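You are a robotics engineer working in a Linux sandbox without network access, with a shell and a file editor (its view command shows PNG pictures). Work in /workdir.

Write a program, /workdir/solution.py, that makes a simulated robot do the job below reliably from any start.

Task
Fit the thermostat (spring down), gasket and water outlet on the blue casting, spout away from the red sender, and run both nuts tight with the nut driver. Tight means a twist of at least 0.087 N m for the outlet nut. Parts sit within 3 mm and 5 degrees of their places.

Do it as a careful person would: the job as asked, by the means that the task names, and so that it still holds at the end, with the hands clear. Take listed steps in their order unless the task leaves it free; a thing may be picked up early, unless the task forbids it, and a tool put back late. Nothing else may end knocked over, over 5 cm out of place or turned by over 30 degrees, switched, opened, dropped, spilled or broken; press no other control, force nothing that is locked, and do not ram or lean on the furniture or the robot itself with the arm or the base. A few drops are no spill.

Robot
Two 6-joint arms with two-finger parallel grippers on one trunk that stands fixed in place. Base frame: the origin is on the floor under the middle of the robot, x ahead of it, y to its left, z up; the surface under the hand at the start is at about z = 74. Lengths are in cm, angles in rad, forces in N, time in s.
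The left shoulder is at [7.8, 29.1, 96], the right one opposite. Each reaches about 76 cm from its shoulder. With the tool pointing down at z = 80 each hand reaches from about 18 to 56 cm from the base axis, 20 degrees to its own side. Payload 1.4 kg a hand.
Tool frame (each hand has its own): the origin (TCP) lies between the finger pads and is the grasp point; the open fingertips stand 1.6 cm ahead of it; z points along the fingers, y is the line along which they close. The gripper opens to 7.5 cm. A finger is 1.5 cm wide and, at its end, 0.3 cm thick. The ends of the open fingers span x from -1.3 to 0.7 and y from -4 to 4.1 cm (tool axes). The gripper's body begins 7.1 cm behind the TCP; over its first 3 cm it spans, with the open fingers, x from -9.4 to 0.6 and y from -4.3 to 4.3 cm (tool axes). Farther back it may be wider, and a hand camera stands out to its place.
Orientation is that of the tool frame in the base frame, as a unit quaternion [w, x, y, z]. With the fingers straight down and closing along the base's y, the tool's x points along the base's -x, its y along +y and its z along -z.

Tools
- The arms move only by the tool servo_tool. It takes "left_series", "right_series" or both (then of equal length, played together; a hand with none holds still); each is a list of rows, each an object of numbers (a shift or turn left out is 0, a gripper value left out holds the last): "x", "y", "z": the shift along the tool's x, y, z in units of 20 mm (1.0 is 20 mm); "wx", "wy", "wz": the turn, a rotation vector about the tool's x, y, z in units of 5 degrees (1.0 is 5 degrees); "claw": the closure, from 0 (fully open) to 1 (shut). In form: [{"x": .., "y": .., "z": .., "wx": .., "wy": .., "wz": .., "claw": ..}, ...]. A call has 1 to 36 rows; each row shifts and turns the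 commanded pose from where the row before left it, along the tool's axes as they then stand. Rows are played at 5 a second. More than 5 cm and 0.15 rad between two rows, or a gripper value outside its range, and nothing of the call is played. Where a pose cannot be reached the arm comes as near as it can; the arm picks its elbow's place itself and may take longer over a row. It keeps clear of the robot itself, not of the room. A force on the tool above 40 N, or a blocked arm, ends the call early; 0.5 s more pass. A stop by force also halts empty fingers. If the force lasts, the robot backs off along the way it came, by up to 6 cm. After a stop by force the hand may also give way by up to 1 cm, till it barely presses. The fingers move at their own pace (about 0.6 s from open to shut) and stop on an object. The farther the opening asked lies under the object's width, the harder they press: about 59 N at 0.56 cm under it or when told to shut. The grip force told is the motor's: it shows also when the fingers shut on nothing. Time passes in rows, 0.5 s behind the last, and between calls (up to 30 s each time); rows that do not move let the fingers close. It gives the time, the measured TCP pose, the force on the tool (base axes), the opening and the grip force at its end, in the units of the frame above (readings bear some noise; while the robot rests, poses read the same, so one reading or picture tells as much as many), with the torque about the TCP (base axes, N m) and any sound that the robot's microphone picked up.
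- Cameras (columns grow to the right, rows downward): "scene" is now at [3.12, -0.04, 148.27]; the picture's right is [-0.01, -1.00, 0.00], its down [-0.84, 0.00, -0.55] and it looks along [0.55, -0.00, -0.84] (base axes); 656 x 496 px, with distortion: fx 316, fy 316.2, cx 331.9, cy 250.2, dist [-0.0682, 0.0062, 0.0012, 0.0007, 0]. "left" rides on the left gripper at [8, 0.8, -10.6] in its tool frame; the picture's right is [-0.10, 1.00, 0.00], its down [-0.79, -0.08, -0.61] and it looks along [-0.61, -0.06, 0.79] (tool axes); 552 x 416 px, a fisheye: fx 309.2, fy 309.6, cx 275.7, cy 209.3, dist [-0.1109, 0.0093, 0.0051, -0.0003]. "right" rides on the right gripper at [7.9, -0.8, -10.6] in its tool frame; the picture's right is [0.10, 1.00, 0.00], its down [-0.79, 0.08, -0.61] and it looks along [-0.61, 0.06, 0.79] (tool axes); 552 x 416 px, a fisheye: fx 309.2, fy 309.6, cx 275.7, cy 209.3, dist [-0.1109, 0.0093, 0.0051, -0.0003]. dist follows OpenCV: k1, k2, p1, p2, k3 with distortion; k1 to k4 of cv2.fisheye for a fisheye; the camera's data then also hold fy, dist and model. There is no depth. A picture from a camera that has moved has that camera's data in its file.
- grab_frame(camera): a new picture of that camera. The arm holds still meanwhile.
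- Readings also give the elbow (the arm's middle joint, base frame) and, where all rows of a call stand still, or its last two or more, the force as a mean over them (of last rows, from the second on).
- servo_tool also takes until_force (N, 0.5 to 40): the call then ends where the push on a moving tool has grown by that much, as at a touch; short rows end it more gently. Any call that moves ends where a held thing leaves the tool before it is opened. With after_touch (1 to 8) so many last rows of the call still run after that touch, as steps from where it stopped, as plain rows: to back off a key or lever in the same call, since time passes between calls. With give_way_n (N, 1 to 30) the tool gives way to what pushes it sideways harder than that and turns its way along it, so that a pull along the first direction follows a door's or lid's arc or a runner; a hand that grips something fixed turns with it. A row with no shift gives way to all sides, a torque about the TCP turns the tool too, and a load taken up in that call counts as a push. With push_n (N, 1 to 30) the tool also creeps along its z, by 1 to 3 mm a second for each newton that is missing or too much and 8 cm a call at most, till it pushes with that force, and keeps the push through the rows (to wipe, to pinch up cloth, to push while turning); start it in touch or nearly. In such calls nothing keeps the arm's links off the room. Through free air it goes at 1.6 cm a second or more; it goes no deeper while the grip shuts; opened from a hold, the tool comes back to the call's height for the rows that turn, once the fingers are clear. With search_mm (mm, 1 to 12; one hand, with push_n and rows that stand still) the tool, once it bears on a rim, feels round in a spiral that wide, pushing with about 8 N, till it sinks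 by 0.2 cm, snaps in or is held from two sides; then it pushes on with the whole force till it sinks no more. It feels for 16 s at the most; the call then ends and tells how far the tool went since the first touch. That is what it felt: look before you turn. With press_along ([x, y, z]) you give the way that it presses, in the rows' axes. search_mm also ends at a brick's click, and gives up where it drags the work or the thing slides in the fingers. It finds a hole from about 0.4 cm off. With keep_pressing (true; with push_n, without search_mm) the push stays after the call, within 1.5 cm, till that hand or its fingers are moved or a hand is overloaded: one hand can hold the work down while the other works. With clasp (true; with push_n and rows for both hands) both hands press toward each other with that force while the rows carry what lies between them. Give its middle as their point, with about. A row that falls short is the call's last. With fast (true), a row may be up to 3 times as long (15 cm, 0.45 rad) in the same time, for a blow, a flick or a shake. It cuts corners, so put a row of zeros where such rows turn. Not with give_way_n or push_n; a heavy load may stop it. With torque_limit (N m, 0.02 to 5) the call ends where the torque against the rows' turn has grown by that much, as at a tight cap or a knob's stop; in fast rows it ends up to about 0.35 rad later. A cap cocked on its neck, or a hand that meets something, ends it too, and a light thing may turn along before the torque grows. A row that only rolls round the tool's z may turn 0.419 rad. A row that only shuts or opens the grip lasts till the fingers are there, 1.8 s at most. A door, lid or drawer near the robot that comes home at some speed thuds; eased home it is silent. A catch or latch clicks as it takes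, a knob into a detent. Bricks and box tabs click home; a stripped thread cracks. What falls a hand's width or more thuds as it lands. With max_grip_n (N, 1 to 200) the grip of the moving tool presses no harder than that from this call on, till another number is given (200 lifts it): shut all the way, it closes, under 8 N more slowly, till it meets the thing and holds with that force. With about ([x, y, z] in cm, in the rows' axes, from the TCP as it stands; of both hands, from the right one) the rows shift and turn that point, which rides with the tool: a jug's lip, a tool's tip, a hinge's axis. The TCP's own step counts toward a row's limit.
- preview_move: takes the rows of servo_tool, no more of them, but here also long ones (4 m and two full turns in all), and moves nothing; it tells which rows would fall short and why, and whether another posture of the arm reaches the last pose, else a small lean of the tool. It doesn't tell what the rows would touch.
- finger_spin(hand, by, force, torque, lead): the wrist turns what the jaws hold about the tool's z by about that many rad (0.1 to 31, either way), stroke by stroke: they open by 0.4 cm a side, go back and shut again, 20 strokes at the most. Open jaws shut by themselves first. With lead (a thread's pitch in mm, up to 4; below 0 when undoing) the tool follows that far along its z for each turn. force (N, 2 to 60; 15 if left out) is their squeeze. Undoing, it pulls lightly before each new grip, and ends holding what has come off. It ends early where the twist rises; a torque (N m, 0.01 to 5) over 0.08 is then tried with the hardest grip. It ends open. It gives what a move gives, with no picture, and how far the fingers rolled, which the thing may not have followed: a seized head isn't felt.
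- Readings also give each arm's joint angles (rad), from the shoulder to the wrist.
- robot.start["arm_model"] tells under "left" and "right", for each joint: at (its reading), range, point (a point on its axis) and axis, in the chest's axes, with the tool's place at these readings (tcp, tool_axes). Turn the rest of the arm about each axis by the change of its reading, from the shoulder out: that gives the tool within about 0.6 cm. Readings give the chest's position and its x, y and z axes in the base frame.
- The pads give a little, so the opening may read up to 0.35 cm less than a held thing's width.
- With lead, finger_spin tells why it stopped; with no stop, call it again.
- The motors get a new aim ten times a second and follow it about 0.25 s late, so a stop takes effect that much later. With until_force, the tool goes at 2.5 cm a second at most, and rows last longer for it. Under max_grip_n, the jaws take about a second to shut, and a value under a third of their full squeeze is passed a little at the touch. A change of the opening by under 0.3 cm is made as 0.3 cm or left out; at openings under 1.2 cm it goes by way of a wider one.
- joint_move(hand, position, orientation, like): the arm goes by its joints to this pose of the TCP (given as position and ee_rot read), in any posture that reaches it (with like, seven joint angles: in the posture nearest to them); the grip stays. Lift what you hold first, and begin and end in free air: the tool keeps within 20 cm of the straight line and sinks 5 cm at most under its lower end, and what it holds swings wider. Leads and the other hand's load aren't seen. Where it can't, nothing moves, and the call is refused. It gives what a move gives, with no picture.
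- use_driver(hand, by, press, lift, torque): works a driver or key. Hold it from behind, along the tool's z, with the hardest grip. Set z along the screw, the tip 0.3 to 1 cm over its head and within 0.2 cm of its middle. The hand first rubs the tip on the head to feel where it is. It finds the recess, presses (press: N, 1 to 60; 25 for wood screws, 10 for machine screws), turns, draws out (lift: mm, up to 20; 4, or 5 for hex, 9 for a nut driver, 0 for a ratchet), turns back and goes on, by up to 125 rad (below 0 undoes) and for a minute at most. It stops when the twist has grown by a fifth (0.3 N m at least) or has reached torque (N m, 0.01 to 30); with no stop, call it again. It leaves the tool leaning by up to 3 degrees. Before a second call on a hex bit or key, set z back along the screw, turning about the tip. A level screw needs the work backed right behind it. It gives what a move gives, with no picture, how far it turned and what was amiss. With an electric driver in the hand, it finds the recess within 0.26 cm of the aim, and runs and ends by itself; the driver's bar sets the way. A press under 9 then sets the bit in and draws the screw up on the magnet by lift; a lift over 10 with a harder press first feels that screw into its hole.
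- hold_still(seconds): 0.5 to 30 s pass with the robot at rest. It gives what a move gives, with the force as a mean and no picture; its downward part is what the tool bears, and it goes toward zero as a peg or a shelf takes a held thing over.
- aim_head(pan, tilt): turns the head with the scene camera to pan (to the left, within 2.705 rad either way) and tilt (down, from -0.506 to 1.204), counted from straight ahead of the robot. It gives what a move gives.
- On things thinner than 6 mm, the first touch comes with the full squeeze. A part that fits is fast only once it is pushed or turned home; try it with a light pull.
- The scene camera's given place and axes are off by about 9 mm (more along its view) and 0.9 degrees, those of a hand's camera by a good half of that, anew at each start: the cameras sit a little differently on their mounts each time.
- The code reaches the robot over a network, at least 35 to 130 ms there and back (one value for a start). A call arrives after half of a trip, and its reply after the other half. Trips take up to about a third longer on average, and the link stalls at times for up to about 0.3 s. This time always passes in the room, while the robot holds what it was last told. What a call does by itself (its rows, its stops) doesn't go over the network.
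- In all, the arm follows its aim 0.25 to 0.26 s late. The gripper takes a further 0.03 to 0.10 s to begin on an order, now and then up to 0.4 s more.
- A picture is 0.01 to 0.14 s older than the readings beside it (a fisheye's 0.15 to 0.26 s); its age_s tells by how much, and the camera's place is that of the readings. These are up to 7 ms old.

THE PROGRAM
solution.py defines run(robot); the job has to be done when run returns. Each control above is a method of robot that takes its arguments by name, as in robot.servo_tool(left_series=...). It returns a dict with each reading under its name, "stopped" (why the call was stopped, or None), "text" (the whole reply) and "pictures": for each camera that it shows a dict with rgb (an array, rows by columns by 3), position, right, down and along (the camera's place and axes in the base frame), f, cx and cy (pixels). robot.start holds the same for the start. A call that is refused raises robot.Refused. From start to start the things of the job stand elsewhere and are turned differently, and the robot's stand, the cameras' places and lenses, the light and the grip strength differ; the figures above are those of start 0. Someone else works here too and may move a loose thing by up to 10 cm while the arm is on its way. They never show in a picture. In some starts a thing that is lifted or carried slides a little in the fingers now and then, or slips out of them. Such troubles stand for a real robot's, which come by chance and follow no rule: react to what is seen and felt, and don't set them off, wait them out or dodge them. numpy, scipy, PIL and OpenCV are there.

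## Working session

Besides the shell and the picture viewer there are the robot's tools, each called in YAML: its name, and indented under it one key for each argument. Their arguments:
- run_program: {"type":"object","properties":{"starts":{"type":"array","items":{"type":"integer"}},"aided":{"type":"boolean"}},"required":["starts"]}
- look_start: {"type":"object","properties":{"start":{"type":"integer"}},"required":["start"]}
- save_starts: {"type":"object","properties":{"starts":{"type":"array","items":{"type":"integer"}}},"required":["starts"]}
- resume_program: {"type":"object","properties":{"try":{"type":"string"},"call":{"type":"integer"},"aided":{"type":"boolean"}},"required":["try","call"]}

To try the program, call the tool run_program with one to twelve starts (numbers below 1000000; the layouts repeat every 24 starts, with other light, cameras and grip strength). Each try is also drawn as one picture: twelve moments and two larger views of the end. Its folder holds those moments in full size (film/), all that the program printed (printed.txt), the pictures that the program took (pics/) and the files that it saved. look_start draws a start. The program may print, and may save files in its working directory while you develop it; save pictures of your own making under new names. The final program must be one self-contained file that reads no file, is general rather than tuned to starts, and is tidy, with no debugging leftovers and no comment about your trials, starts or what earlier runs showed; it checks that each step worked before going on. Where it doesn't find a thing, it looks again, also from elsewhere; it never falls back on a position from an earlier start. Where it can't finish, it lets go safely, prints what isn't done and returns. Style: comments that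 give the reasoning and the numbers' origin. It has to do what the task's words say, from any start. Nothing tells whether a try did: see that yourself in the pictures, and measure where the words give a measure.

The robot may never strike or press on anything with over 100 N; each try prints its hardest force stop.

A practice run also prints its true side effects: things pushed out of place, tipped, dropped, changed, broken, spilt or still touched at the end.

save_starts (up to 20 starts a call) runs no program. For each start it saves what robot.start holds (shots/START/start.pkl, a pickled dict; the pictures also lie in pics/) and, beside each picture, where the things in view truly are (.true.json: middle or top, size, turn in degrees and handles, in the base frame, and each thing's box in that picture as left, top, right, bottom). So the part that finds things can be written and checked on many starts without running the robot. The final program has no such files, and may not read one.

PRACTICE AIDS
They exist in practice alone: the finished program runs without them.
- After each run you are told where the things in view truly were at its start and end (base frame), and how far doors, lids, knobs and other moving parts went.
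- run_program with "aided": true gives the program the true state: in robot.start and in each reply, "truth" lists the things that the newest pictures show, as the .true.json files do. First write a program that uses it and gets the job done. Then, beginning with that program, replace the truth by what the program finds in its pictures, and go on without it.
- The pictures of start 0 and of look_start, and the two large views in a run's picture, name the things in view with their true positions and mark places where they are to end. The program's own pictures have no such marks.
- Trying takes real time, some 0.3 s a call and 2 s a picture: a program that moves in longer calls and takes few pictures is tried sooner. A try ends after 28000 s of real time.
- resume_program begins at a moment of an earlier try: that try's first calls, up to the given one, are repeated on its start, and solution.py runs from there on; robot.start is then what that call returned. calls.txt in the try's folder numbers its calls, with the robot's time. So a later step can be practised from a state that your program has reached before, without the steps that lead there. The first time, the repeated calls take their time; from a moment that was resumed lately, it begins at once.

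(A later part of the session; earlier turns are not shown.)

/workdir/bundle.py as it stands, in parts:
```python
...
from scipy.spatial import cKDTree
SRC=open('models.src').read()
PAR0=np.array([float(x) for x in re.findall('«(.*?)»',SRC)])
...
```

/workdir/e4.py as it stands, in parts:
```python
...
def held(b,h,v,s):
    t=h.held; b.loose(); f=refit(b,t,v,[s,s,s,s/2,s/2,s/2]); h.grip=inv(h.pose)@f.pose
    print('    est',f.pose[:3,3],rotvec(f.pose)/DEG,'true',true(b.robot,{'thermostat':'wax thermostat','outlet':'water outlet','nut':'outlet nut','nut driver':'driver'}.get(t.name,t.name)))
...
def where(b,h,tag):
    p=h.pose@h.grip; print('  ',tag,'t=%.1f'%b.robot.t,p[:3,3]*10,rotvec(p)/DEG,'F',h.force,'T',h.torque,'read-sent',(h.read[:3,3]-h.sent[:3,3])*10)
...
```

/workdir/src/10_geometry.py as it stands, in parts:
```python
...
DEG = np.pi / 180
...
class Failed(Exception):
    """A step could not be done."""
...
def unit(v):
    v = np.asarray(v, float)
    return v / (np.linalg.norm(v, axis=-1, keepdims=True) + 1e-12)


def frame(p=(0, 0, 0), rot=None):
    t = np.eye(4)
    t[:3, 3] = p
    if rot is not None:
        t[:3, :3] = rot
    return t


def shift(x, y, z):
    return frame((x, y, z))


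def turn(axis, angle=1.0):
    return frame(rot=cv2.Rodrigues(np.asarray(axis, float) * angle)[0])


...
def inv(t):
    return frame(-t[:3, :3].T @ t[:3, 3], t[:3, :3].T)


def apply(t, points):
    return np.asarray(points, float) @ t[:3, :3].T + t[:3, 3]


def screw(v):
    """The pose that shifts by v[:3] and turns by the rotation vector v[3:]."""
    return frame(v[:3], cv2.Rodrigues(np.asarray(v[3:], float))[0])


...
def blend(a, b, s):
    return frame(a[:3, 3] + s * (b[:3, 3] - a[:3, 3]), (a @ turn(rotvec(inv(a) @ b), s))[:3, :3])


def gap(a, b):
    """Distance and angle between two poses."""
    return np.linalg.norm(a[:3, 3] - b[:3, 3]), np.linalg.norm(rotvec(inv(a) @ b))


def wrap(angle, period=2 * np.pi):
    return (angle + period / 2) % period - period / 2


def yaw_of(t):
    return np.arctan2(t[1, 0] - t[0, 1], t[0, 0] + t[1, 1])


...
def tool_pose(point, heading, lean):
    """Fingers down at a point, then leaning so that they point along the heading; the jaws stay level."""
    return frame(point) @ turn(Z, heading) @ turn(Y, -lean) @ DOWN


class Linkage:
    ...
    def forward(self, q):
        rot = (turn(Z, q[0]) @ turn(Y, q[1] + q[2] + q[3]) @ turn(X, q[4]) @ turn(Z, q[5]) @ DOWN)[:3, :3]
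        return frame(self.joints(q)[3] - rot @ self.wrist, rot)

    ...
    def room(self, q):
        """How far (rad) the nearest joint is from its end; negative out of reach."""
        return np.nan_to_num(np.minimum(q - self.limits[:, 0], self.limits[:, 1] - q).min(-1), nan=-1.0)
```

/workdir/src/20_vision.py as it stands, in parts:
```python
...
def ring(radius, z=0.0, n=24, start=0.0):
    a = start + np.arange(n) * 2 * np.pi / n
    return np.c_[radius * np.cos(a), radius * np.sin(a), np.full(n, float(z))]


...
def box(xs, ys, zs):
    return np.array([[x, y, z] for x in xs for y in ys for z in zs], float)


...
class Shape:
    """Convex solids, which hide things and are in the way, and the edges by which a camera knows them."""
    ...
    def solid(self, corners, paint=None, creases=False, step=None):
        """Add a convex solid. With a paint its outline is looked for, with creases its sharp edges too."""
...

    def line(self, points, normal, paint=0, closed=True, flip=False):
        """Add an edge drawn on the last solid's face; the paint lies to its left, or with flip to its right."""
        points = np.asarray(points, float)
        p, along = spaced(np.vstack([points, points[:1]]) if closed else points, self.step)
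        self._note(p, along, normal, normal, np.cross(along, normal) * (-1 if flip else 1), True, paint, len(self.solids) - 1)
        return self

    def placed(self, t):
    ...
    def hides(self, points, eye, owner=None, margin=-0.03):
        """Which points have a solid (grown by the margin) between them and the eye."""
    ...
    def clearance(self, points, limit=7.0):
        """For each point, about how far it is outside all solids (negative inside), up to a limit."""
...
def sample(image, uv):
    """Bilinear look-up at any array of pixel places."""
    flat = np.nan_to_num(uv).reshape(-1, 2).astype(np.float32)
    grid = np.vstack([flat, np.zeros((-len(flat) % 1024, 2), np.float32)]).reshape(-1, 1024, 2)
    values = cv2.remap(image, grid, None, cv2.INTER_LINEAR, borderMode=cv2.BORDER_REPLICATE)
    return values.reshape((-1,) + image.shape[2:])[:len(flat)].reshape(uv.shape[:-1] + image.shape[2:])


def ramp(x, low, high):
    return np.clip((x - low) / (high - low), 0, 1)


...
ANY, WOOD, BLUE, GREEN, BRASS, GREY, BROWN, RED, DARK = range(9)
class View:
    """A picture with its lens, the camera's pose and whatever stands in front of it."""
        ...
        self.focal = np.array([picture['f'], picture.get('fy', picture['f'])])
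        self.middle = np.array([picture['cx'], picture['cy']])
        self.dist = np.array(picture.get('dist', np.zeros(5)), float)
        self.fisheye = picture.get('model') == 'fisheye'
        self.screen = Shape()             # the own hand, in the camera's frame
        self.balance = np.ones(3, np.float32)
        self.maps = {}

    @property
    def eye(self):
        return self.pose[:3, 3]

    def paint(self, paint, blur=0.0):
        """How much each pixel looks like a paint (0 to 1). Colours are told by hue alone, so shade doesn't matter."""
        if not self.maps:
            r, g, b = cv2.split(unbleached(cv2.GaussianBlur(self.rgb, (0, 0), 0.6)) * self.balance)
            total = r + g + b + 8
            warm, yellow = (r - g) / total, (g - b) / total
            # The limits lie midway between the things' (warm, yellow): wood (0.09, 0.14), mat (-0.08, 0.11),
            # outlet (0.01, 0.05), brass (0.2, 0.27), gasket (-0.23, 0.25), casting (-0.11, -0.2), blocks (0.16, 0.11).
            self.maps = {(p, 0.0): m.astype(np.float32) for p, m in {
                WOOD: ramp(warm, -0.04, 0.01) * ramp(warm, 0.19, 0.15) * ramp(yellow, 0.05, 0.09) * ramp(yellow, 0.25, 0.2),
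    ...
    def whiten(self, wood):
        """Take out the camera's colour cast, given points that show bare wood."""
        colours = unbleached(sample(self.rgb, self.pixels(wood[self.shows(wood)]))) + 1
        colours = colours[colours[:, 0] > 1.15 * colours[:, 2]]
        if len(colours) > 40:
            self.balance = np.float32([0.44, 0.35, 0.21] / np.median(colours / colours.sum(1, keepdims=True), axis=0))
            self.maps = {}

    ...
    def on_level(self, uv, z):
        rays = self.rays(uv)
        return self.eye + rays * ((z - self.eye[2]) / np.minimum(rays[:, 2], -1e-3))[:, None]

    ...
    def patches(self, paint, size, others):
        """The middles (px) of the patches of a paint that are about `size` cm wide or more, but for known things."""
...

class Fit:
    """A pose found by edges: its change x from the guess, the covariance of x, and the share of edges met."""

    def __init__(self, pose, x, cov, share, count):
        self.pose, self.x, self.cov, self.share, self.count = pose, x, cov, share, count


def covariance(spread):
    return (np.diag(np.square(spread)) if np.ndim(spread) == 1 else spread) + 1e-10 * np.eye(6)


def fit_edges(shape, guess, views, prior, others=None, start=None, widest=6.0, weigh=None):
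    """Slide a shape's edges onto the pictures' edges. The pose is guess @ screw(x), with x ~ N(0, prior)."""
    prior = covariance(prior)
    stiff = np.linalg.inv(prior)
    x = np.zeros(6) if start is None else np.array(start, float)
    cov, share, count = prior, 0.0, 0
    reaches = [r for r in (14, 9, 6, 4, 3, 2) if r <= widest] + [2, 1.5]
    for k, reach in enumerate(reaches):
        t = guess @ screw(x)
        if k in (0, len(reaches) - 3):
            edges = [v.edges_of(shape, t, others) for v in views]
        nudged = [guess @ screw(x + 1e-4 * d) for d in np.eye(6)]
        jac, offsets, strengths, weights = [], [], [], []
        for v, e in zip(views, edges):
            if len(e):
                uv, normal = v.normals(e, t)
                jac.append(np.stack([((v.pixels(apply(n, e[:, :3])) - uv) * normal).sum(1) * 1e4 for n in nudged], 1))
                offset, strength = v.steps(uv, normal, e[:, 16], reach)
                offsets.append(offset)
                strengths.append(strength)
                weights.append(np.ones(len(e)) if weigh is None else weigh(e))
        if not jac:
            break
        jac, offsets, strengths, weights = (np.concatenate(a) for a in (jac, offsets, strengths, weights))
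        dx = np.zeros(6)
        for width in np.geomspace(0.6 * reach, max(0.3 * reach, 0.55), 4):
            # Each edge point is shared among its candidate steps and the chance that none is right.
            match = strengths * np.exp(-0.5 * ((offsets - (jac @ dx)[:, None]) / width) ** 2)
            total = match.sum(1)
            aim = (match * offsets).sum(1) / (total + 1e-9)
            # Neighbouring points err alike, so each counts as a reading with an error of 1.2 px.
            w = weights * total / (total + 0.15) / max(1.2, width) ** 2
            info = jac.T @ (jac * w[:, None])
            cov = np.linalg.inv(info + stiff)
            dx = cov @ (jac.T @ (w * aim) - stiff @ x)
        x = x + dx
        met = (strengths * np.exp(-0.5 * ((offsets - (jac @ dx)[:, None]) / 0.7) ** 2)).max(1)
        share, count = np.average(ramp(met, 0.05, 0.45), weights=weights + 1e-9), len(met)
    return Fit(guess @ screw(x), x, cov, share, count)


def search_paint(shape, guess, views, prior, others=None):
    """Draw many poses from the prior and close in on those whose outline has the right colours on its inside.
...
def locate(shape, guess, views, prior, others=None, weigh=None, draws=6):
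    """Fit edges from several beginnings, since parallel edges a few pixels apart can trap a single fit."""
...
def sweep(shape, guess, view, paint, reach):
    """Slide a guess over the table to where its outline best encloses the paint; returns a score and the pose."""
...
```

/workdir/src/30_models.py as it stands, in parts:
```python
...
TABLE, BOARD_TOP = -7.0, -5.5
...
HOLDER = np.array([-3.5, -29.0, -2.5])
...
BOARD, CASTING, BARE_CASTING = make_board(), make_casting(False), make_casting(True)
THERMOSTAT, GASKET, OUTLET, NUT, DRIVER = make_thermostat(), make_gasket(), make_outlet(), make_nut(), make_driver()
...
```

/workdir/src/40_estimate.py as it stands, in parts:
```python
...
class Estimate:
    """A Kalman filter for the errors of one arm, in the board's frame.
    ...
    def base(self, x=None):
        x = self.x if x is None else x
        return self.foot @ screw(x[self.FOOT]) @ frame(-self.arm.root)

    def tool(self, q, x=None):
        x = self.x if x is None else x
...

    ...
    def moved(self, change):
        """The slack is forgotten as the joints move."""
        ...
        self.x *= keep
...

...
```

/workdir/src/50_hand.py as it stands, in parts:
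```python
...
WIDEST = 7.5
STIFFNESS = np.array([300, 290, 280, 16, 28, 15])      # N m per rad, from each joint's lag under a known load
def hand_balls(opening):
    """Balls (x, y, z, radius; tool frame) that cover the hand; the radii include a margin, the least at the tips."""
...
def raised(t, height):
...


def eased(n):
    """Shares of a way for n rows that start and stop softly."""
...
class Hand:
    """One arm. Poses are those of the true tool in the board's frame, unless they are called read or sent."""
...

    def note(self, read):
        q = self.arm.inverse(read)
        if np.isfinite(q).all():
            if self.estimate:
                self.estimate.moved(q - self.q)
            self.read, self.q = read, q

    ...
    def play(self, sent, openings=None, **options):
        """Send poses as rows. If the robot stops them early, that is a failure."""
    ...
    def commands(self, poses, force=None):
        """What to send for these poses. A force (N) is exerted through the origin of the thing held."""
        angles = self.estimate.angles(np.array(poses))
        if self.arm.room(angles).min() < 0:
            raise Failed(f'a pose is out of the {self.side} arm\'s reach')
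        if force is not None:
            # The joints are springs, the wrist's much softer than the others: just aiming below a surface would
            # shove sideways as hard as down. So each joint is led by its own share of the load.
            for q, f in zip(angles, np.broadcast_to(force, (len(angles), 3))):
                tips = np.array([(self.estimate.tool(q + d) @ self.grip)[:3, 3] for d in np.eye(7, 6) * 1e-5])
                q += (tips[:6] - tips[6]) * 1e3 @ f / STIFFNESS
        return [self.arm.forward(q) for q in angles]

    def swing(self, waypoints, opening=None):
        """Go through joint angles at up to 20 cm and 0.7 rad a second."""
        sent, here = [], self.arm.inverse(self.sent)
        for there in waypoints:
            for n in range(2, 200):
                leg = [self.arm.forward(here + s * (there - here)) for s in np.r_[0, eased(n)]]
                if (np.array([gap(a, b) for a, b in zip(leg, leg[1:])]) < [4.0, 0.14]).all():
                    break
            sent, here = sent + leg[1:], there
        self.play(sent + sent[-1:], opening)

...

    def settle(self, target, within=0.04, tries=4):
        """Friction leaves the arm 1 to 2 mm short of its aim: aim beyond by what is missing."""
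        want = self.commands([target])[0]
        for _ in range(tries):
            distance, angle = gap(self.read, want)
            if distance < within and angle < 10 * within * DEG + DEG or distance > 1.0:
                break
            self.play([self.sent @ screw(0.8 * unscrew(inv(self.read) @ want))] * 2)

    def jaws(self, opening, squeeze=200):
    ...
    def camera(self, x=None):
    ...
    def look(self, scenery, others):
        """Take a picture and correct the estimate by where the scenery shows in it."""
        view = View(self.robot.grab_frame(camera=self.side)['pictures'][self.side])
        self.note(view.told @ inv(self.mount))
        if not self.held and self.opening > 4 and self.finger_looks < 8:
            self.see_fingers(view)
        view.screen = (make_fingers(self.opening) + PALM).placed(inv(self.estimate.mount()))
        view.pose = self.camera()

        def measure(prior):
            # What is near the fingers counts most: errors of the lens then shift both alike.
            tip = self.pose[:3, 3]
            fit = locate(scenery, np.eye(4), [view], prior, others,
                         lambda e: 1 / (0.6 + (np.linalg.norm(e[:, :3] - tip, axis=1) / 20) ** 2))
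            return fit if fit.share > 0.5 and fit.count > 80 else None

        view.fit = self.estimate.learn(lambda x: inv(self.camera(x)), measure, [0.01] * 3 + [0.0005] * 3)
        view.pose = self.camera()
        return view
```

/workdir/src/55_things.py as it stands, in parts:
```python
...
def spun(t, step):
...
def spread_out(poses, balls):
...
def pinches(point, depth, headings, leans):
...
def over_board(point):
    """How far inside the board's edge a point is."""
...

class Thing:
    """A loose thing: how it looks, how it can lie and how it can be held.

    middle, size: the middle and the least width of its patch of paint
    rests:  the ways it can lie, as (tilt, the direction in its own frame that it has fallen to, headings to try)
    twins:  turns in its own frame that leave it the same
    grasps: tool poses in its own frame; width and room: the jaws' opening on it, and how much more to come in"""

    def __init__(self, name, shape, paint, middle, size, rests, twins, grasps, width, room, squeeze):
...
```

```bash
cd /workdir && python - <<'EOF'
p='/workdir/src/20_vision.py'; s=open(p).read()
a=s.index("class Fit:"); b=s.index("def covariance")
s=s[:a]+'''class Fit:
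    """A pose found by edges: its change x from the guess, the covariance of x, and the share of edges met."""

    def __init__(self, pose, x, cov, share, count, painted):
        self.pose, self.x, self.cov, self.share, self.count = pose, x, cov, share, count
        # Right fits meet 0.7 to 0.95 of their edges and have the paint inside; grain alone meets up to 0.45.
        self.merit = share * ramp(painted, 0.1, 0.4) * ramp(count, 8, 25)


'''+s[b:]
s=s.replace("    cov, share, count = prior, 0.0, 0\n","    cov, share, count, painted = prior, 0.0, 0, []\n")
s=s.replace("        jac, offsets, strengths, weights = [], [], [], []\n","        jac, offsets, strengths, weights, painted = [], [], [], [], []\n")
s=s.replace("                weights.append(np.ones(len(e)) if weigh is None else weigh(e))\n","""                weights.append(np.ones(len(e)) if weigh is None else weigh(e))
                if k == len(reaches) - 1:
                    for paint in set(e[:, 16]) - {ANY}:
                        painted += list(sample(v.paint(int(paint)), (uv - 1.5 * normal)[e[:, 16] == paint]))
""")
s=s.replace("    return Fit(guess @ screw(x), x, cov, share, count)","    return Fit(guess @ screw(x), x, cov, share, count, np.mean(painted) if painted else 1.0)")
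open(p,'w').write(s)

p='/workdir/src/50_hand.py'; s=open(p).read()
s=s.replace("""        view.pose = self.camera()

        def measure(prior):
            # What is near""","""        view.pose = self.camera()
        view.whiten(BARE_WOOD[~(CASTING + others).hides(BARE_WOOD, view.eye)])

        def measure(prior):
            # What is near""")
a=s.index("    def line(self"); b=s.index("    def settle(")
s=s[:a]+'''    def line(self, target, speed=6.0, opening=None):
        """Go straight to a pose at up to `speed` cm a second."""
        start, end = self.sent, self.commands([target])[0]
        distance, angle = gap(start, end)
        n = int(np.ceil(max(1, 8 * distance / speed, 12 * angle)))
        self.play([blend(start, end, s) for s in eased(n)] + [end], opening)

    def guide(self, *legs):
        """Lead the thing held through legs of (its pose, the force it is to exert there, rows to get there)."""
        sent = [self.sent]
        for pose, force, rows in legs:
            start, end = sent[-1], self.commands([pose @ inv(self.grip)], force)[0]
            sent += [blend(start, end, (k + 1) / rows) for k in range(rows)]
        self.play(sent[1:] + sent[-1:])

'''+s[b:]
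a=s.index("        angles = self.estimate.angles(np.array(poses))"); b=s.index("    def swing(")
s=s[:a]+'''        angles = self.estimate.angles(np.array(poses))
        if self.arm.room(angles).min() < 0:
            raise Failed(f'a pose is out of the {self.side} arm\\'s reach')
        if force is not None:
            # The joints are springs, the wrist's much softer than the others: just aiming below a surface would
            # shove sideways as hard as down. So each joint is led by its own share of the load.
            for q in angles:
                tips = np.array([(self.estimate.tool(q + d) @ self.grip)[:3, 3] for d in np.eye(7, 6) * 1e-5])
                q += (tips[:6] - tips[6]) * 1e3 @ force / STIFFNESS
        return [self.arm.forward(q) for q in angles]

'''+s[b:]
s=s.replace('''    def note(self, read):''','''    @property
    def load(self):
        """The pose of the thing held."""
        return self.pose @ self.grip

    def note(self, read):''')
open(p,'w').write(s)
s=open('models.src').read()
s=s.rstrip('\n')+'''
BARE_WOOD = box(np.arange(-7, 19), np.arange(-32, 33, 2), [BOARD_TOP + 0.05])
'''
open('models.src','w').write(s)

p='/workdir/src/55_things.py'; s=open(p).read()
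s=s[:s.index("class Thing:")]+'''def upright(pose):
    return frame(pose[:3, 3]) @ turn(Z, yaw_of(pose))


def spread(pose, across, up, tilt, spin):
    """A covariance in a thing's own frame, from spreads along and about the board's axes."""
    rot = np.kron(np.eye(2), pose[:3, :3])
    return rot.T @ np.diag(np.square([across, across, up, tilt, tilt, spin])) @ rot


class Thing:
    """A loose thing: how it looks, how it can lie and how it can be held.

    middle, size: the middle and about the least width of its patch of paint
    rests: the ways it can lie, as (tilt, the direction in its own frame that it has fallen to, headings to try)
    twins: turns in its own frame that leave it the same
    width, room: the jaws' opening on it, and how much more to come in; squeeze: their force"""

    def __init__(self, name, shape, paint, middle, size, rests, twins, width, room, squeeze):
        self.name, self.shape, self.paint, self.middle, self.size = name, shape, paint, np.array(middle, float), size
        self.twins, self.width, self.open, self.squeeze = np.array(twins), width, width + room, squeeze
        self.corners = np.vstack([solid[3] for solid in shape.solids])
        self.rests = [self.laid(turn(Z, a * DEG) @ turn(Y, tilt * DEG) @ turn(Z, -towards * DEG))
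                      for tilt, towards, headings in rests for a in headings]
        few = self.corners[np.unique(np.round(self.corners / 0.7), axis=0, return_index=True)[1]]
        self.balls = np.c_[few, np.zeros(len(few))]
        self.grasps, self.penalty = np.zeros((0, 4, 4)), np.zeros(0)
        self.pose = self.home = None
        self.views = []
        self.fitted = False

    def laid(self, pose):
        return raised(pose, -apply(pose, self.corners)[:, 2].min())

    def allow(self, grasps, penalty=0.0):
        """Add grasps (tool poses in its own frame), save those in which the open hand would be inside it."""
        grasps, balls = np.array(grasps), hand_balls(self.open)
        grasps = grasps[(self.shape.clearance(spread_out(grasps, balls)) - balls[:, 3]).min(1) > 0]
        self.grasps = np.concatenate([self.grasps, grasps])
        self.penalty = np.r_[self.penalty, np.full(len(grasps), penalty)]
        return self

    def like(self, pose, other):
        """Of the poses that look the same as this one, the nearest to another."""
        twins = pose @ self.twins
        return twins[np.einsum('nij,ij->n', twins[:, :3, :3], other[:3, :3]).argmax()]

    def guesses(self, view, others):
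        """Resting poses, with scores, on the patches of its paint for which nothing known accounts."""
        found = []
        for uv in view.patches(self.paint, self.size, others):
            for rest in self.rests:
                for level, side in ((TABLE, -1), (BOARD_TOP, 1)):
                    middle = apply(rest, self.middle)
                    place = view.on_level(uv, level + middle[2])[0] - middle
                    if side * over_board(place) > -0.5 * self.size:
                        found.append(sweep(self.shape, frame(place) @ rest, view, self.paint, 0.7 * self.size))
        return found


MAKESHIFT = 3.0      # the penalty of a grasp that only serves to lay a thing down better


def make_nut_thing():
    nut = Thing('nut', NUT, BRASS, [0, 0, 0], 0.5, [(0, 0, (0, 20, 40)), (90, 90, range(0, 180, 30))],
                [*spun(np.eye(4), 60), *spun(turn(X, np.pi), 60)], 1.0, 1.1, 30)
    # Next to the board's edge there is only room for fingers that are set back or come at an angle to the flats;
    # the closing pads then turn the nut square.
    for askew in (0, -20, 20):
        for back in (0, 0.3, 0.55):
            grasps = [g for a in degrees(askew, 360 + askew, 60)
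                      for g in pinches(apply(turn(Z, a), [-back, 0, 0]), 0.3, [a], degrees(0, 41, 8))]
            nut.allow(grasps, MAKESHIFT if back > 0.4 else 2 * back + 0.03 * abs(askew))
    # A nut on its side is taken across its corners.
    lying = turn(Y, np.pi / 2) @ turn(Z, -np.pi / 2)
    for back in (0, 0.3, 0.55):
        nut.allow([twin @ inv(lying) @ g for twin in nut.twins
                   for g in pinches([-back, 0, 0], 0.35, [0], degrees(-16, 41, 8))], MAKESHIFT + 2 * back)
    return nut


def make_things():
    same, every = np.eye(4), range(0, 360, 20)
    thermostat = Thing('thermostat', THERMOSTAT, BRASS, [0, 0, 0], 2.0, [(0, 0, [0]), (56, 0, every), (146, 0, every)],
                       spun(same, 15), 3.1, 1.6, 40)
    thermostat.allow(pinches([0, 0, 0.72], 0.45, degrees(0, 360, 15), degrees(-45, 61, 7.5)))
    # The gasket is taken by its wall, between the rails that it lies on, and lightly.
    gasket = Thing('gasket', GASKET, GREEN, [0, 0, 0], 3.0, [(0, 0, range(0, 180, 15))], spun(same, 180), 1.35, 1.0, 8)
    for a in np.r_[degrees(-20, 21, 10), degrees(160, 201, 10)]:
        gasket.allow(pinches(apply(turn(Z, a), [3.02, 0, 0.08]), 0.45, [a - 90 * DEG, a + 90 * DEG], degrees(0, 51, 7.5)))
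    gasket.home = shift(6.5, 22, -4.7)
    outlet = Thing('outlet', OUTLET, GREY, [0.8, 0, 2.0], 3.6, [(0, 0, range(0, 360, 15))], [same], 5.2, 1.6, 200)
    outlet.allow(pinches([0, 0, 2.0], 0.95, degrees(0, 360, 10), degrees(0, 61, 7.5)))
    driver = Thing('nut driver', DRIVER, BRASS, [0, 0, 7.0], 2.4, [(90, 90, every)], spun(same, 60), 2.85, 1.8, 200)
    driver.allow(pinches([0, 0, 7.4], 2.0, degrees(0, 360, 60), degrees(10, 66, 5)))
    driver.home = frame([*HOLDER[:2], BOARD_TOP])
    return [thermostat, gasket, outlet, driver, make_nut_thing(), make_nut_thing()]
'''
open(p,'w').write(s)
EOF
cat > src/60_bench.py <<'EOF'


# ---------------------------------------------------------------- the bench: where things are, and getting about

# Places that the hand cameras are pointed at to see the whole bench; the later ones only when something is missing.
SURVEY = [(-9, 4), (-9, 21), (6, 6), (-9, -4), (-9, -21), (7, -16)]
OUTSKIRTS = [(10, -4), (8, 22), (8, -27), (-19, 12), (-19, -12), (-12, 34), (-12, -34)]
# Long moves stay above the tallest loose thing, since any of them may have been moved.
LOOSE_ZONE = Shape().solid(box((-30, 21), (-45, 45), (TABLE, 3.2)))


class Bench:
    """Both hands, where everything is, and moving among it."""

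    def __init__(self, robot):
        self.robot = robot
        self.hands = [Hand(robot, 'left'), Hand(robot, 'right')]
        self.things = make_things()
        self.thermostat, self.gasket, self.outlet, self.driver, *self.nuts = self.things
        self.room = Shape()

    def other(self, hand):
        return self.hands[hand is self.hands[0]]

    def loose(self, but=()):
        for hand in self.hands:
            if hand.held:
                hand.held.pose = hand.load
        return sum((t.shape.placed(t.pose) for t in self.things if t.pose is not None and not t.fitted and t not in but), Shape())

    def scenery(self):
        """What stays put: the cameras find their own place by it."""
        fitted = [t.shape.placed(t.pose) for t in self.things if t.fitted]
        return sum(fitted, BOARD + (CASTING if fitted else BARE_CASTING))

    def all_but(self, *things):
        rest = [t.shape.placed(t.pose) for t in self.things if t.fitted and t not in things]
        return sum(rest, self.loose(things) + BOARD + CASTING)

    # -- finding things

    def find_board(self):
        """Find the board by the blue casting in the head's picture, and start the arms' estimates from it."""
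        for hand in self.hands:
            hand.swing([hand.rest])
        for pan, tilt in ((0, 1.0), (0.4, 0.9), (-0.4, 0.9), (0, 1.15)):
            self.robot.aim_head(pan=pan, tilt=tilt)
            view = View(self.robot.grab_frame(camera='scene')['pictures']['scene'])
            _, _, stats, middles = cv2.connectedComponentsWithStats((view.paint(BLUE, 2.0) > 0.5).astype(np.uint8))
            found = []
            for pixels, uv in zip(stats[1:, 4], middles[1:]):
                p = view.on_level(uv, FACE - 2.5)[0]
                # From the head the casting covers about 150 square cm.
                if 40 < pixels * (np.linalg.norm(p - view.eye) / view.focal[0]) ** 2 < 400 and np.hypot(*p[:2]) < 80:
                    for yaw in (0, -0.3, 0.3):
                        guess = shift(p[0] + 1.5, p[1], FACE) @ turn(Z, yaw)
                        guess = guess @ screw(search_paint(self.scenery(), guess, [view], [2, 2, 0.3, 0.01, 0.01, 0.12])[0])
                        found.append(fit_edges(self.scenery(), guess, [view], [1, 1, 1, 0.02, 0.02, 0.03], widest=3))
            best = max(found, key=lambda fit: fit.merit, default=None)
            if best and best.merit > 0.5:
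                break
        else:
            raise Failed('the blue casting was not found')
        # The head's view is least sure along its own direction, so slide along that to the known height.
        place = view.on_level(view.pixels(best.pose[:3, 3]), FACE)[0]
        board = frame((place + [*best.pose[:2, 3], FACE]) / 2) @ turn(Z, yaw_of(best.pose))
        for hand in self.hands:
            hand.estimate = Estimate(hand.arm, hand.mount, board)
        # The table, the instruction leaflet behind the board, and the robot's own beam.
        self.room = Shape().solid(box((-60, 60), (-90, 90), (TABLE - 9, TABLE))).solid(box((20.7, 40), (-23, 23), (TABLE, 25)))
        self.room += Shape().solid(box((0, 17), (-45, 45), (74, 93))).placed(inv(board))

    def look(self, hand):
        return hand.look(self.scenery(), self.loose())

    def look_at(self, hand, point, distance=17.0):
        """Go to where a point shows just short of the fingertips, and take a picture."""
        towards = point - apply(hand.estimate.base(), hand.arm.root)
        aside, lean = (a.ravel() for a in np.meshgrid(degrees(-45, 46, 15), degrees(0, 61, 7.5)))
        poses = np.array([tool_pose(point, np.arctan2(towards[1], towards[0]) + a, b) @ shift(3, 0, -distance)
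                          for a, b in zip(aside, lean)])
        cost = self.costs(hand, poses, WIDEST, self.room + LOOSE_ZONE, 0) + aside ** 2 + 2 * lean ** 2
        if np.isinf(cost.min()):
            return None
        self.go(hand, poses[cost.argmin()], WIDEST)
        return self.look(hand)

    def survey(self):
        views = [self.look_at(self.hands[y < 0], np.array([x, y, BOARD_TOP])) for x, y in SURVEY]
        for thing in (self.driver, self.gasket, self.thermostat, self.outlet, *self.nuts):
            self.spot(thing, [view for view in views if view and view.fit])

    def spot(self, thing, views):
        """Find a thing in new pictures, wherever it lies; says whether they show it."""
        others, before = self.all_but(thing), thing.pose
        guesses = sorted((g for view in views for g in thing.guesses(view, others)), key=lambda g: -g[0])
        guesses = [pose for score, pose in guesses[:10 if thing in self.nuts else 5] if score > 0.1]
        fits = [fit_edges(thing.shape, g, views, spread(g, 0.1 + 0.15 * thing.size, 0.04, 0.01, 0.2), others, widest=4)
                for g in guesses + [g for g in (before, thing.home) if g is not None]]
        # Most things stand, and most stay where they were.
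        best = max(fits, default=None, key=lambda fit: fit.merit + 0.03 * (abs(fit.pose[2, 2]) > 0.9)
                   + 0.1 * (before is not None and gap(fit.pose, before)[0] < 1.5))
        if best is None or best.merit < 0.55:
            thing.pose = None
            return False
        if thing not in self.nuts:
            # It may lean on something, so free its height and tilt where that fits clearly better.
            free = locate(thing.shape, best.pose, views, spread(best.pose, 0.25, 0.15, 0.08, 0.1), others, draws=3)
            best = free if free.merit > best.merit + 0.04 else best
        thing.pose = best.pose if before is None else thing.like(best.pose, before)
        return True

    def find(self, thing, near):
        """Look for a lost thing from one place after another, beginning where it was."""
        places = sorted(SURVEY + OUTSKIRTS, key=lambda p: np.linalg.norm(p - near[:2]))
        for x, y in [near[:2]] + places:
            for hand in self.hands[::1 if y > 0 else -1]:
                view = self.look_at(hand, np.array([x, y, BOARD_TOP]))
                if view and view.fit and self.spot(thing, [view]):
                    return
                if view:
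                    break
        raise Failed(f'the {thing.name} was not found')

    # -- getting about

    def clearances(self, poses, balls, obstacles):
        return (obstacles.clearance(spread_out(np.asarray(poses), balls)) - balls[:, 3]).min(1)

    def travel(self, hand, target, opening=None):
        """Swing the arm to a pose, over whatever is in the way."""
        balls = hand_balls(max(hand.opening, opening or 0))
        if hand.held:
            balls = np.vstack([balls, np.c_[apply(hand.grip, hand.held.balls[:, :3]), hand.held.balls[:, 3]]])
        obstacles = self.all_but(hand.held) + self.room

        def above(pose, height):
            """Higher up the arm reaches less far, so draw back as well where needed."""
            back = unit((apply(hand.estimate.base(), hand.arm.root) - pose[:3, 3]) * [1, 1, 0])
            angles = hand.estimate.angles(np.array([frame(s * back + height * Z) @ pose for s in np.arange(0, height + 1)]))
            good = np.flatnonzero(hand.arm.room(angles) > 0.01)
            return [angles[good[0]]] if height > 0.5 and len(good) else []

        goal = hand.estimate.angles(target)
        if hand.arm.room(goal) < 0:
            raise Failed(f'a pose is out of the {hand.side} arm\'s reach')
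        ends = np.array([hand.pose, target])
        needed = min(1.5, self.clearances(ends, balls, obstacles).min() - 0.1)
        least = np.zeros(2)
        if gap(*ends)[0] > 9:
            least = np.maximum(0, LOOSE_ZONE.solids[0][3][:, 2].max() + 1 - (spread_out(ends, balls)[..., 2] - balls[:, 3]).min(1))
        heights = sorted(((a, b) for a in (0, 4, 9, 15) for b in (0, 4, 9, 15)), key=sum)
        for a, b in [*(least + heights), *heights]:
            way = above(hand.pose, a) + above(target, b) + [goal]
            path = np.vstack([np.linspace(a, b, int(2 + 50 * abs(a - b).max())) for a, b in zip([hand.q] + way, way)])
            if self.clearances([hand.estimate.tool(q) for q in path], balls, obstacles).min() >= needed:
                return hand.swing(way, opening)
        raise Failed(f'no free way for the {hand.side} arm')

    def park(self, hand):
        if abs(hand.q - hand.rest).max() > 0.1:
            self.travel(hand, hand.estimate.tool(hand.rest))

    def go(self, hand, target, opening=None):
        self.park(self.other(hand))
        self.travel(hand, target, opening)

    def costs(self, hand, poses, opening, obstacles, hover=3.0):
        """How awkward each tool pose is, with the way down to it; infinite where it can't be had."""
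        shape, poses = poses.shape[:-2], poses.reshape(-1, 4, 4)
        cost = np.zeros(len(poses))
        for height in (0, hover):
            q = hand.estimate.angles(raised(poses, height))
            # A nearly straight elbow makes the hand's place uncertain.
            cost += np.where(hand.arm.room(q) > 0.06, 2 * np.maximum(0, 1.0 - q[:, 2] - hand.arm.bend) ** 2
                             + 0.03 * q[:, 5] ** 2 + 0.05 * q[:, 4] ** 2, np.inf)
        # Fingers that point upward or along the table are never of use.
        good = np.flatnonzero(np.isfinite(cost) & (poses[:, 2, 2] < -0.3))
        free = np.full(len(poses), -1.0)
        if len(good):
            poses, back = np.unique(poses[good].round(3), axis=0, return_inverse=True)
            balls = hand_balls(opening)
            free[good] = np.minimum(*[self.clearances(raised(poses, h), balls, obstacles) for h in (0.35, hover)])[back.ravel()]
        return (cost + np.where(free > 0.1, 2 * np.maximum(0, 0.45 - free), np.inf)).reshape(shape)
EOF
cat > src/70_handling.py <<'EOF'


# ---------------------------------------------------------------- taking things and putting them down

HOVER = 3.5


class Handling(Bench):

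    def stops(self, thing):
        """Poses on a free place in which a thing can be left to be taken anew, and what each costs at least."""
        reach = np.linalg.norm(thing.corners[:, :2], axis=1).max()
        obstacles = self.all_but(thing)
        places = []
        for x, y in box(np.arange(-22, 15, 2), np.arange(-28, 29, 2), [0])[:, :2]:
            level = BOARD_TOP if over_board((x, y)) > 0 else TABLE
            if abs(over_board((x, y))) > max(reach + 0.5, 3):
                around = np.vstack([ring(r, level + 0.7, 12) for r in np.linspace(0, reach + 2, 5)]) + [x, y, 0]
                if obstacles.clearance(around).min() > 0.65:
                    places.append(np.array([x, y, level]))
        # The hands turn farthest in front of the casting.
        places.sort(key=lambda p: np.linalg.norm(p[:2] - [-16, 0.4 * thing.pose[1, 3]]))
        if not places:
            raise Failed(f'there is no free place for the {thing.name}')
        lying = thing.laid(frame(rot=thing.pose[:3, :3]))
        poses = [(turn(Z, a) @ lying, np.inf) for a in degrees(0, 360, 15)]
        if thing in self.nuts and abs(thing.pose[2, 2]) < 0.9:
            # Let go with a tilt of up to 30 degrees, a nut falls on its face; it would take 48 to fall back.
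            poses += [(thing.laid(turn(Z, a) @ turn(X, tilt)), 1 + 2 * tilt ** 2)
                      for a in degrees(0, 360, 15) for tilt in degrees(-30, 31, 15)]
        return frame(places[0]) @ np.array([p for p, _ in poses]), np.array([c for _, c in poses])

    def plan(self, thing, goals, extra=0.0):
        """The best hand, grasp and place to carry a thing to, and whether that is a goal or just a stop on the way.

        `extra` adds a cost for each hand and grasp."""
        obstacles = self.all_but(thing) + self.room
        poses = thing.pose @ thing.grasps
        # At a lean of about 25 degrees the camera sees most and the wedge of the fingers is still clear of things.
        lean = np.arccos(-thing.grasps[:, 2, 2]) * np.sign(-thing.grasps[:, 2, 0] + 1e-9)
        style = thing.penalty + np.where(thing.penalty < MAKESHIFT, (lean - 0.45) ** 2, 0)
        taking = style + [self.costs(hand, poses, thing.open, obstacles) for hand in self.hands]
        for cost, hand in zip(taking, self.hands):
            # A hand that is there already needn't look again.
            cost -= 0.3 * np.array([np.isfinite(c) and self.is_over(hand, p) for c, p in zip(cost, poses)])

        def leaving(places, wanted):
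            cost = np.full((2, len(places), len(poses)), np.inf)
            for i, hand in enumerate(self.hands):
                tools = places[:, None] @ thing.grasps[wanted[i]]
                cost[i][:, wanted[i]] = self.costs(hand, tools, thing.width + 0.5, obstacles)
            return cost

        fit_for_goal = np.where(thing.penalty < MAKESHIFT, extra, np.inf) + np.zeros((2, 1))
        places, cost = goals, leaving(goals, np.isfinite(taking + fit_for_goal)) + fit_for_goal[:, None]
        if np.isinf((taking[:, None] + cost).min()):
            onward = leaving(goals, np.isfinite(fit_for_goal)).min(1) + fit_for_goal
            places, to_go = self.stops(thing)
            there = leaving(places, np.ones((2, len(poses)), bool))
            # Work back from the goals: each round allows one more stop.
            for _ in range(3):
                to_go = np.minimum(to_go, 1 + (there + style + onward[:, None]).min((0, 2)))
                cost = there + to_go[:, None]
                onward = np.minimum(onward, cost.min(1))
        total = taking[:, None] + cost
        if np.isinf(total.min()):
            raise Failed(f'the {thing.name} can\'t be reached as it lies')
        hand, place, grasp = np.unravel_index(total.argmin(), total.shape)
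        return self.hands[hand], thing.grasps[grasp], places[place], places is goals

    def is_over(self, hand, pose):
        distance, angle = gap(hand.pose, raised(pose, HOVER))
        return distance < 1.5 and angle < 0.3

    def take(self, thing, goals, extra=0.0):
        """Get a thing into a hand that can bring it to one of the goals; returns that hand and goal."""
        near, seen = np.array([-8.0, 0, 0]), False
        for _ in range(14):
            if thing.pose is None:
                self.find(thing, near)
                seen = False
            near = thing.pose[:3, 3]
            hand, grasp, place, final = self.plan(thing, goals, extra)
            if not (seen and self.is_over(hand, thing.pose @ grasp)):
                self.go(hand, raised(thing.pose @ grasp, HOVER), thing.open)
                seen = self.spot(thing, [self.look(hand)])
                continue
            seen = False
            if self.pick(hand, thing, grasp):
                if final:
                    return hand, place
                self.set_down(hand, place)
        raise Failed(f'the {thing.name} could not be taken')

    def pick(self, hand, thing, grasp):
        """From above a thing: close in, look again, grip and lift. Says whether it is in the hand."""
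        hand.line(raised(thing.pose @ grasp, 1.0), opening=thing.open)
        view = self.look(hand)
        fit = locate(thing.shape, thing.pose, [view], spread(thing.pose, 0.12, 0.02, 0.005, 0.05), self.all_but(thing), draws=3)
        if fit.merit < 0.5:
            hand.line(raised(hand.pose, HOVER - 1))
            return False
        thing.pose = fit.pose
        hand.line(thing.pose @ grasp, 3)
        hand.settle(thing.pose @ grasp)
        hand.jaws(0, thing.squeeze)
        # The pads give by up to 0.35 cm.
        if not -0.45 < hand.opening - thing.width < 0.3:
            hand.jaws(thing.open)
            hand.line(raised(hand.pose, HOVER))
            return False
        # Closing has centred it between the pads and turned a nut's flats to them.
        hand.held, hand.grip = thing, inv(hand.pose) @ thing.pose
        hand.grip[1, 3] = inv(grasp)[1, 3]
        if thing in self.nuts and abs(thing.pose[2, 2]) > 0.9:
            hand.grip = hand.grip @ turn(Z, wrap(np.arctan2(-hand.grip[1, 0], hand.grip[1, 1]), np.pi / 3))
        thing.fitted = False
        hand.line(raised(hand.pose, 4.5), 5)
        self.see_held(hand, 0.1)
        return True

    def see_held(self, hand, doubt=0.03):
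        """Look at the thing in the hand, which may have slid; returns its pose."""
        thing, view = hand.held, self.look(hand)
        if hand.opening < 0.5 * thing.width:
            raise Failed(f'the {thing.name} is not in the hand')
        others, back = self.all_but(thing), np.kron(np.eye(2), hand.grip[:3, :3])
        fit = locate(thing.shape, hand.load, [view], [doubt] * 3 + [doubt / 2] * 3, others, draws=2)
        # Between the pads it can shift along the tool's x and z and turn about its y.
        slid = locate(thing.shape, hand.load, [view], back.T @ np.diag(np.square([0.3, 0.05, 0.3, 0.02, 0.15, 0.02])) @ back, others)
        fit = slid if slid.merit > fit.merit + 0.1 else fit
        if fit.merit < 0.4:
            raise Failed(f'the {thing.name} can\'t be made out in the hand')
        hand.grip = inv(hand.pose) @ fit.pose
        return fit.pose

    def bring(self, hand, goal, height):
        """Carry the thing held to `height` above a goal, and correct its place by eye."""
        if gap(hand.load, raised(goal, height))[0] > 3.5:
            self.go(hand, raised(goal, height + 2) @ inv(hand.grip))
            self.see_held(hand, 0.05)
        for _ in range(3):
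            hand.line(raised(goal, height) @ inv(hand.grip), 3)
            believed = hand.load
            if gap(self.see_held(hand), believed)[0] < 0.2:
                break
        hand.settle(raised(goal, height) @ inv(hand.grip), tries=2)

    def let_go(self, hand, room=1.2, lift=4.0):
        """Stop pressing, open the jaws and draw them off upward."""
        hand.line(hand.pose)
        hand.held.pose, hand.held = hand.load, None
        hand.jaws(min(WIDEST, hand.opening + room))
        hand.line(raised(hand.pose, lift), 4)

    def set_down(self, hand, place):
        thing = hand.held
        self.bring(hand, place, 1.0)
        hand.guide((place, 0 * Z, 6), (place, -2 * Z, 3))
        self.let_go(hand)
        rests = frame(place[:3, 3] * [1, 1, 0] + Z * (BOARD_TOP if over_board(place[:3, 3]) > 0 else TABLE))
        thing.pose = rests @ thing.laid(frame(rot=thing.pose[:3, :3]))
        self.spot(thing, [self.look(hand)])
EOF
python - <<'EOF'
s=open('/workdir/models.src').read()
s=s.replace("TABLE, BOARD_TOP = -7.0, -5.5\n","TABLE, BOARD_TOP = -7.0, -5.5\nFACE = 74 - TABLE          # the face's height in the base frame: the table is at about 74\n")
open('/workdir/models.src','w').write(s)
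EOF
```

```text
(no output)
```

```bash
cd /workdir && sed -n '/^def run/,$p' runs/011_start2/solution.py | cut -c1-220; sed -n '/plan gasket/,/plan nut/p' runs/011_start2/printed.txt | cut -c1-170 | grep -v look | head -50
```

```text
def run(robot):
    robot=Spy(robot); b=begin(robot); checkpoint(b,'begin')
    h,goal=pick(b,b.thermostat,spun(shift(0,0,SEAT),15)); put2(b,h,goal,2.9,0.2,1.0,.25,.3)
    h,goal=pick(b,b.gasket,spun(np.eye(4),180)); put2(b,h,goal,1.9,.6,.8,0,0)
    h,goal=pick(b,b.outlet,shift(0,0,GASKET_THICK)[None]); put2(b,h,goal,1.9,.2,1.0,0,0)
    checkpoint(b,'outlet')
    t=b.nuts[0]; print([n.pose[:3,3] for n in b.nuts])
    h,goal=pick(b,t,spun(shift(0,STUD_Y,STUD_TOP+NUT_HIGH/2),10),b.hands[:1])
    b.go(h,raised(goal,2)@inv(h.grip)); held(b,h,see(b,h),.05)
    h.line(raised(goal,.4)@inv(h.grip),3); held(b,h,see(b,h),.03)
    b.goal=goal
    checkpoint(b,'nut')
    h.settle(raised(goal,.4)@inv(h.grip),tries=2); where(b,h,'over')
    h.line(raised(goal,-.3)@inv(h.grip),2); where(b,h,'down'); held(b,h,see(b,h),.03)
    wiggle(h,goal,.2,.4); where(b,h,'wiggled'); held(b,h,see(b,h),.03)
    checkpoint(b,'nut_on')
plan gasket 0.4430752335216192 left lean 22.500000000000004 q [ -4.87  52.58 -15.52 -45.   -22.78 -65.68] [-32.56  48.9  -19.43 -45.69 -15.87 -37.64]
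    gasket 0.93 256 [ 0.58 -0.16  0.16] [-0.11 -0.09 -0.59] sd [0.09 0.11 0.09]
    gasket 0.84 252 [-0.12  0.09  0.19] [-0.08 -0.12 -0.16] sd [0.09 0.11 0.09]
  err [-1.77  0.16  2.94]
  err [-0.06 -0.01 -0.16] [-6.  -0.6  0.6]
  grip 1.29 6.9 [ 1.5 -0.2  2.5] [ 1.2  -0.59 -0.38]
    gasket 0.82 236 [-0.61  1.34  0.77] [0.41 0.48 1.02] sd [0.21 0.26 0.25]
    est [ 6.43 22.18 -1.33] [0.17 0.42 0.38] true [(array([ 6.5, 22.1, -1.4]), -90.0, 1)]
    gasket 0.70 239 [-0.06  0.1   0.04] [ 0.14 -0.03  0.07] sd [0.18 0.22 0.2 ]
    est [0.09 0.05 4.13] [-0.12 -0.42  0.2 ] true [(array([0.2, 0. , 4.1]), -90.0, 0)]
    gasket 0.67 236 [-0.06  0.05  0.07] [0.06 0.17 0.26] sd [0.14 0.17 0.15]
    est [0.01 0.09 2.28] [-0.   -0.12  0.51] true [(array([0.1, 0. , 2.2]), -90.0, 0)]
   over t=94.7 [ 0.01  0.28 18.59] [-0.03  0.28  0.09] F [ 3.7 -1.6  0.4] T [0.05 0.06 0.01] read-sent [-0.46  1.26  2.91]
   down t=96.3 [-0.76  0.43 10.28] [ 0.   -0.03  0.16] F [ 1.  -0.6  1.5] T [0.   0.04 0.01] read-sent [-0.75  0.37  4.2 ]
    gasket 0.70 232 [-0.03  0.15  0.04] [ 0.53 -0.05  0.27] sd [0.14 0.17 0.15]
    est [0.02 0.08 1.03] [ 0.5  -0.24  0.33] true [(array([0.1, 0. , 1. ]), -90.0, 1)]
    gasket 0.93 235 [ 0.09 -0.08  0.25] [1.06 0.66 0.51] sd [0.17 0.24 0.32]
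    true [('outlet gasket', array([0.1, 0. , 0.2]), -90.0, 1)]
plan outlet 0.009036018847980573 right lean 29.99999999999999 q [ 14.47  52.92 -14.5  -67.83   3.62   8.48] [ 37.31  46.69 -16.68 -59.47  -3.29  -3.53]
    outlet 0.71 354 [ 0.41 -0.72  0.11] [ 0.   -0.08 -0.31] sd [0.11 0.09 0.08]
    outlet 0.68 359 [-0.07 -0.2   0.07] [-0.01 -0.05 -0.1 ] sd [0.11 0.09 0.08]
  err [-0.43  0.21  1.75]
  err [-0.5   0.19 -0.9 ] [-2.3 -0.6 -1.3]
  grip 5.1 59.0 [-3.3 -1.4 -0.1] [-0.41 -0.41  0.49]
    outlet 0.71 294 [ 0.27 -0.01  1.67] [-0.31  0.35 -0.28] sd [0.2  0.14 0.13]
    est [  8.71 -18.36  -2.24] [-0.42  1.05 -9.63] true [(array([ 10.2, -18.5,   1.4]), -99.0, 1)]
    outlet 0.71 301 [0.01 0.   0.08] [ 0.11 -0.15  0.06] sd [0.18 0.13 0.12]
    est [-0.45 -0.11  3.91] [-0.12  0.19  0.33] true [(array([ 1. , -0.1,  7.7]), -89.0, 0)]
    outlet 0.71 300 [-0.01 -0.01 -0.03] [-0.02  0.05 -0.01] sd [0.16 0.12 0.11]
    est [-0.26 -0.14  2.38] [-0.31  0.19  0.34] true [(array([ 1.2, -0.1,  6.1]), -89.0, 0)]
   over t=131.9 [ 0.22  0.03 18.72] [-0.09  0.23 -0.08] F [ 3.1  2.7 -1. ] T [0.   0.1  0.03] read-sent [-2.35 -1.88 -1.22]
   down t=134.0 [-0.21 -0.87  5.74] [-0.09  0.22 -0.06] F [-5.3 -3.8 -1.3] T [ 0.   -0.06 -0.05] read-sent [-0.11 -0.76  2.22]
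    outlet 0.72 301 [ 0.   -0.01 -0.03] [-0.    0.02  0.03] sd [0.16 0.12 0.11]
    est [-0.05 -0.11  0.65] [-0.15  0.25  0.03] true [(array([ 1.4, -0.1,  4.3]), -90.0, 0)]
    outlet 0.72 352 [-0.41 -0.39  1.84] [1.52 1.25 0.81] sd [0.21 0.14 0.2 ]
    true [('outlet gasket', array([0.1, 0. , 0.2]), -90.0, 2), ('water outlet', array([ 1.5, -0.1,  4. ]), -89.0, 2), ('outlet nut', array([-11.9,   3. ,  -6.6]), 54.0, 0
== checkpoint outlet at call 84, t=139
[array([-11.9 ,   3.  ,  -6.56]), array([ -8.7 , -17.  ,  -5.06])]
plan nut 0.19263032520320547 left lean 29.99999999999999 q [-43.29  38.93  16.6  -65.59  25.2   61.88] [-28.03  38.08  -2.68 -62.92   1.92   4.52]
```

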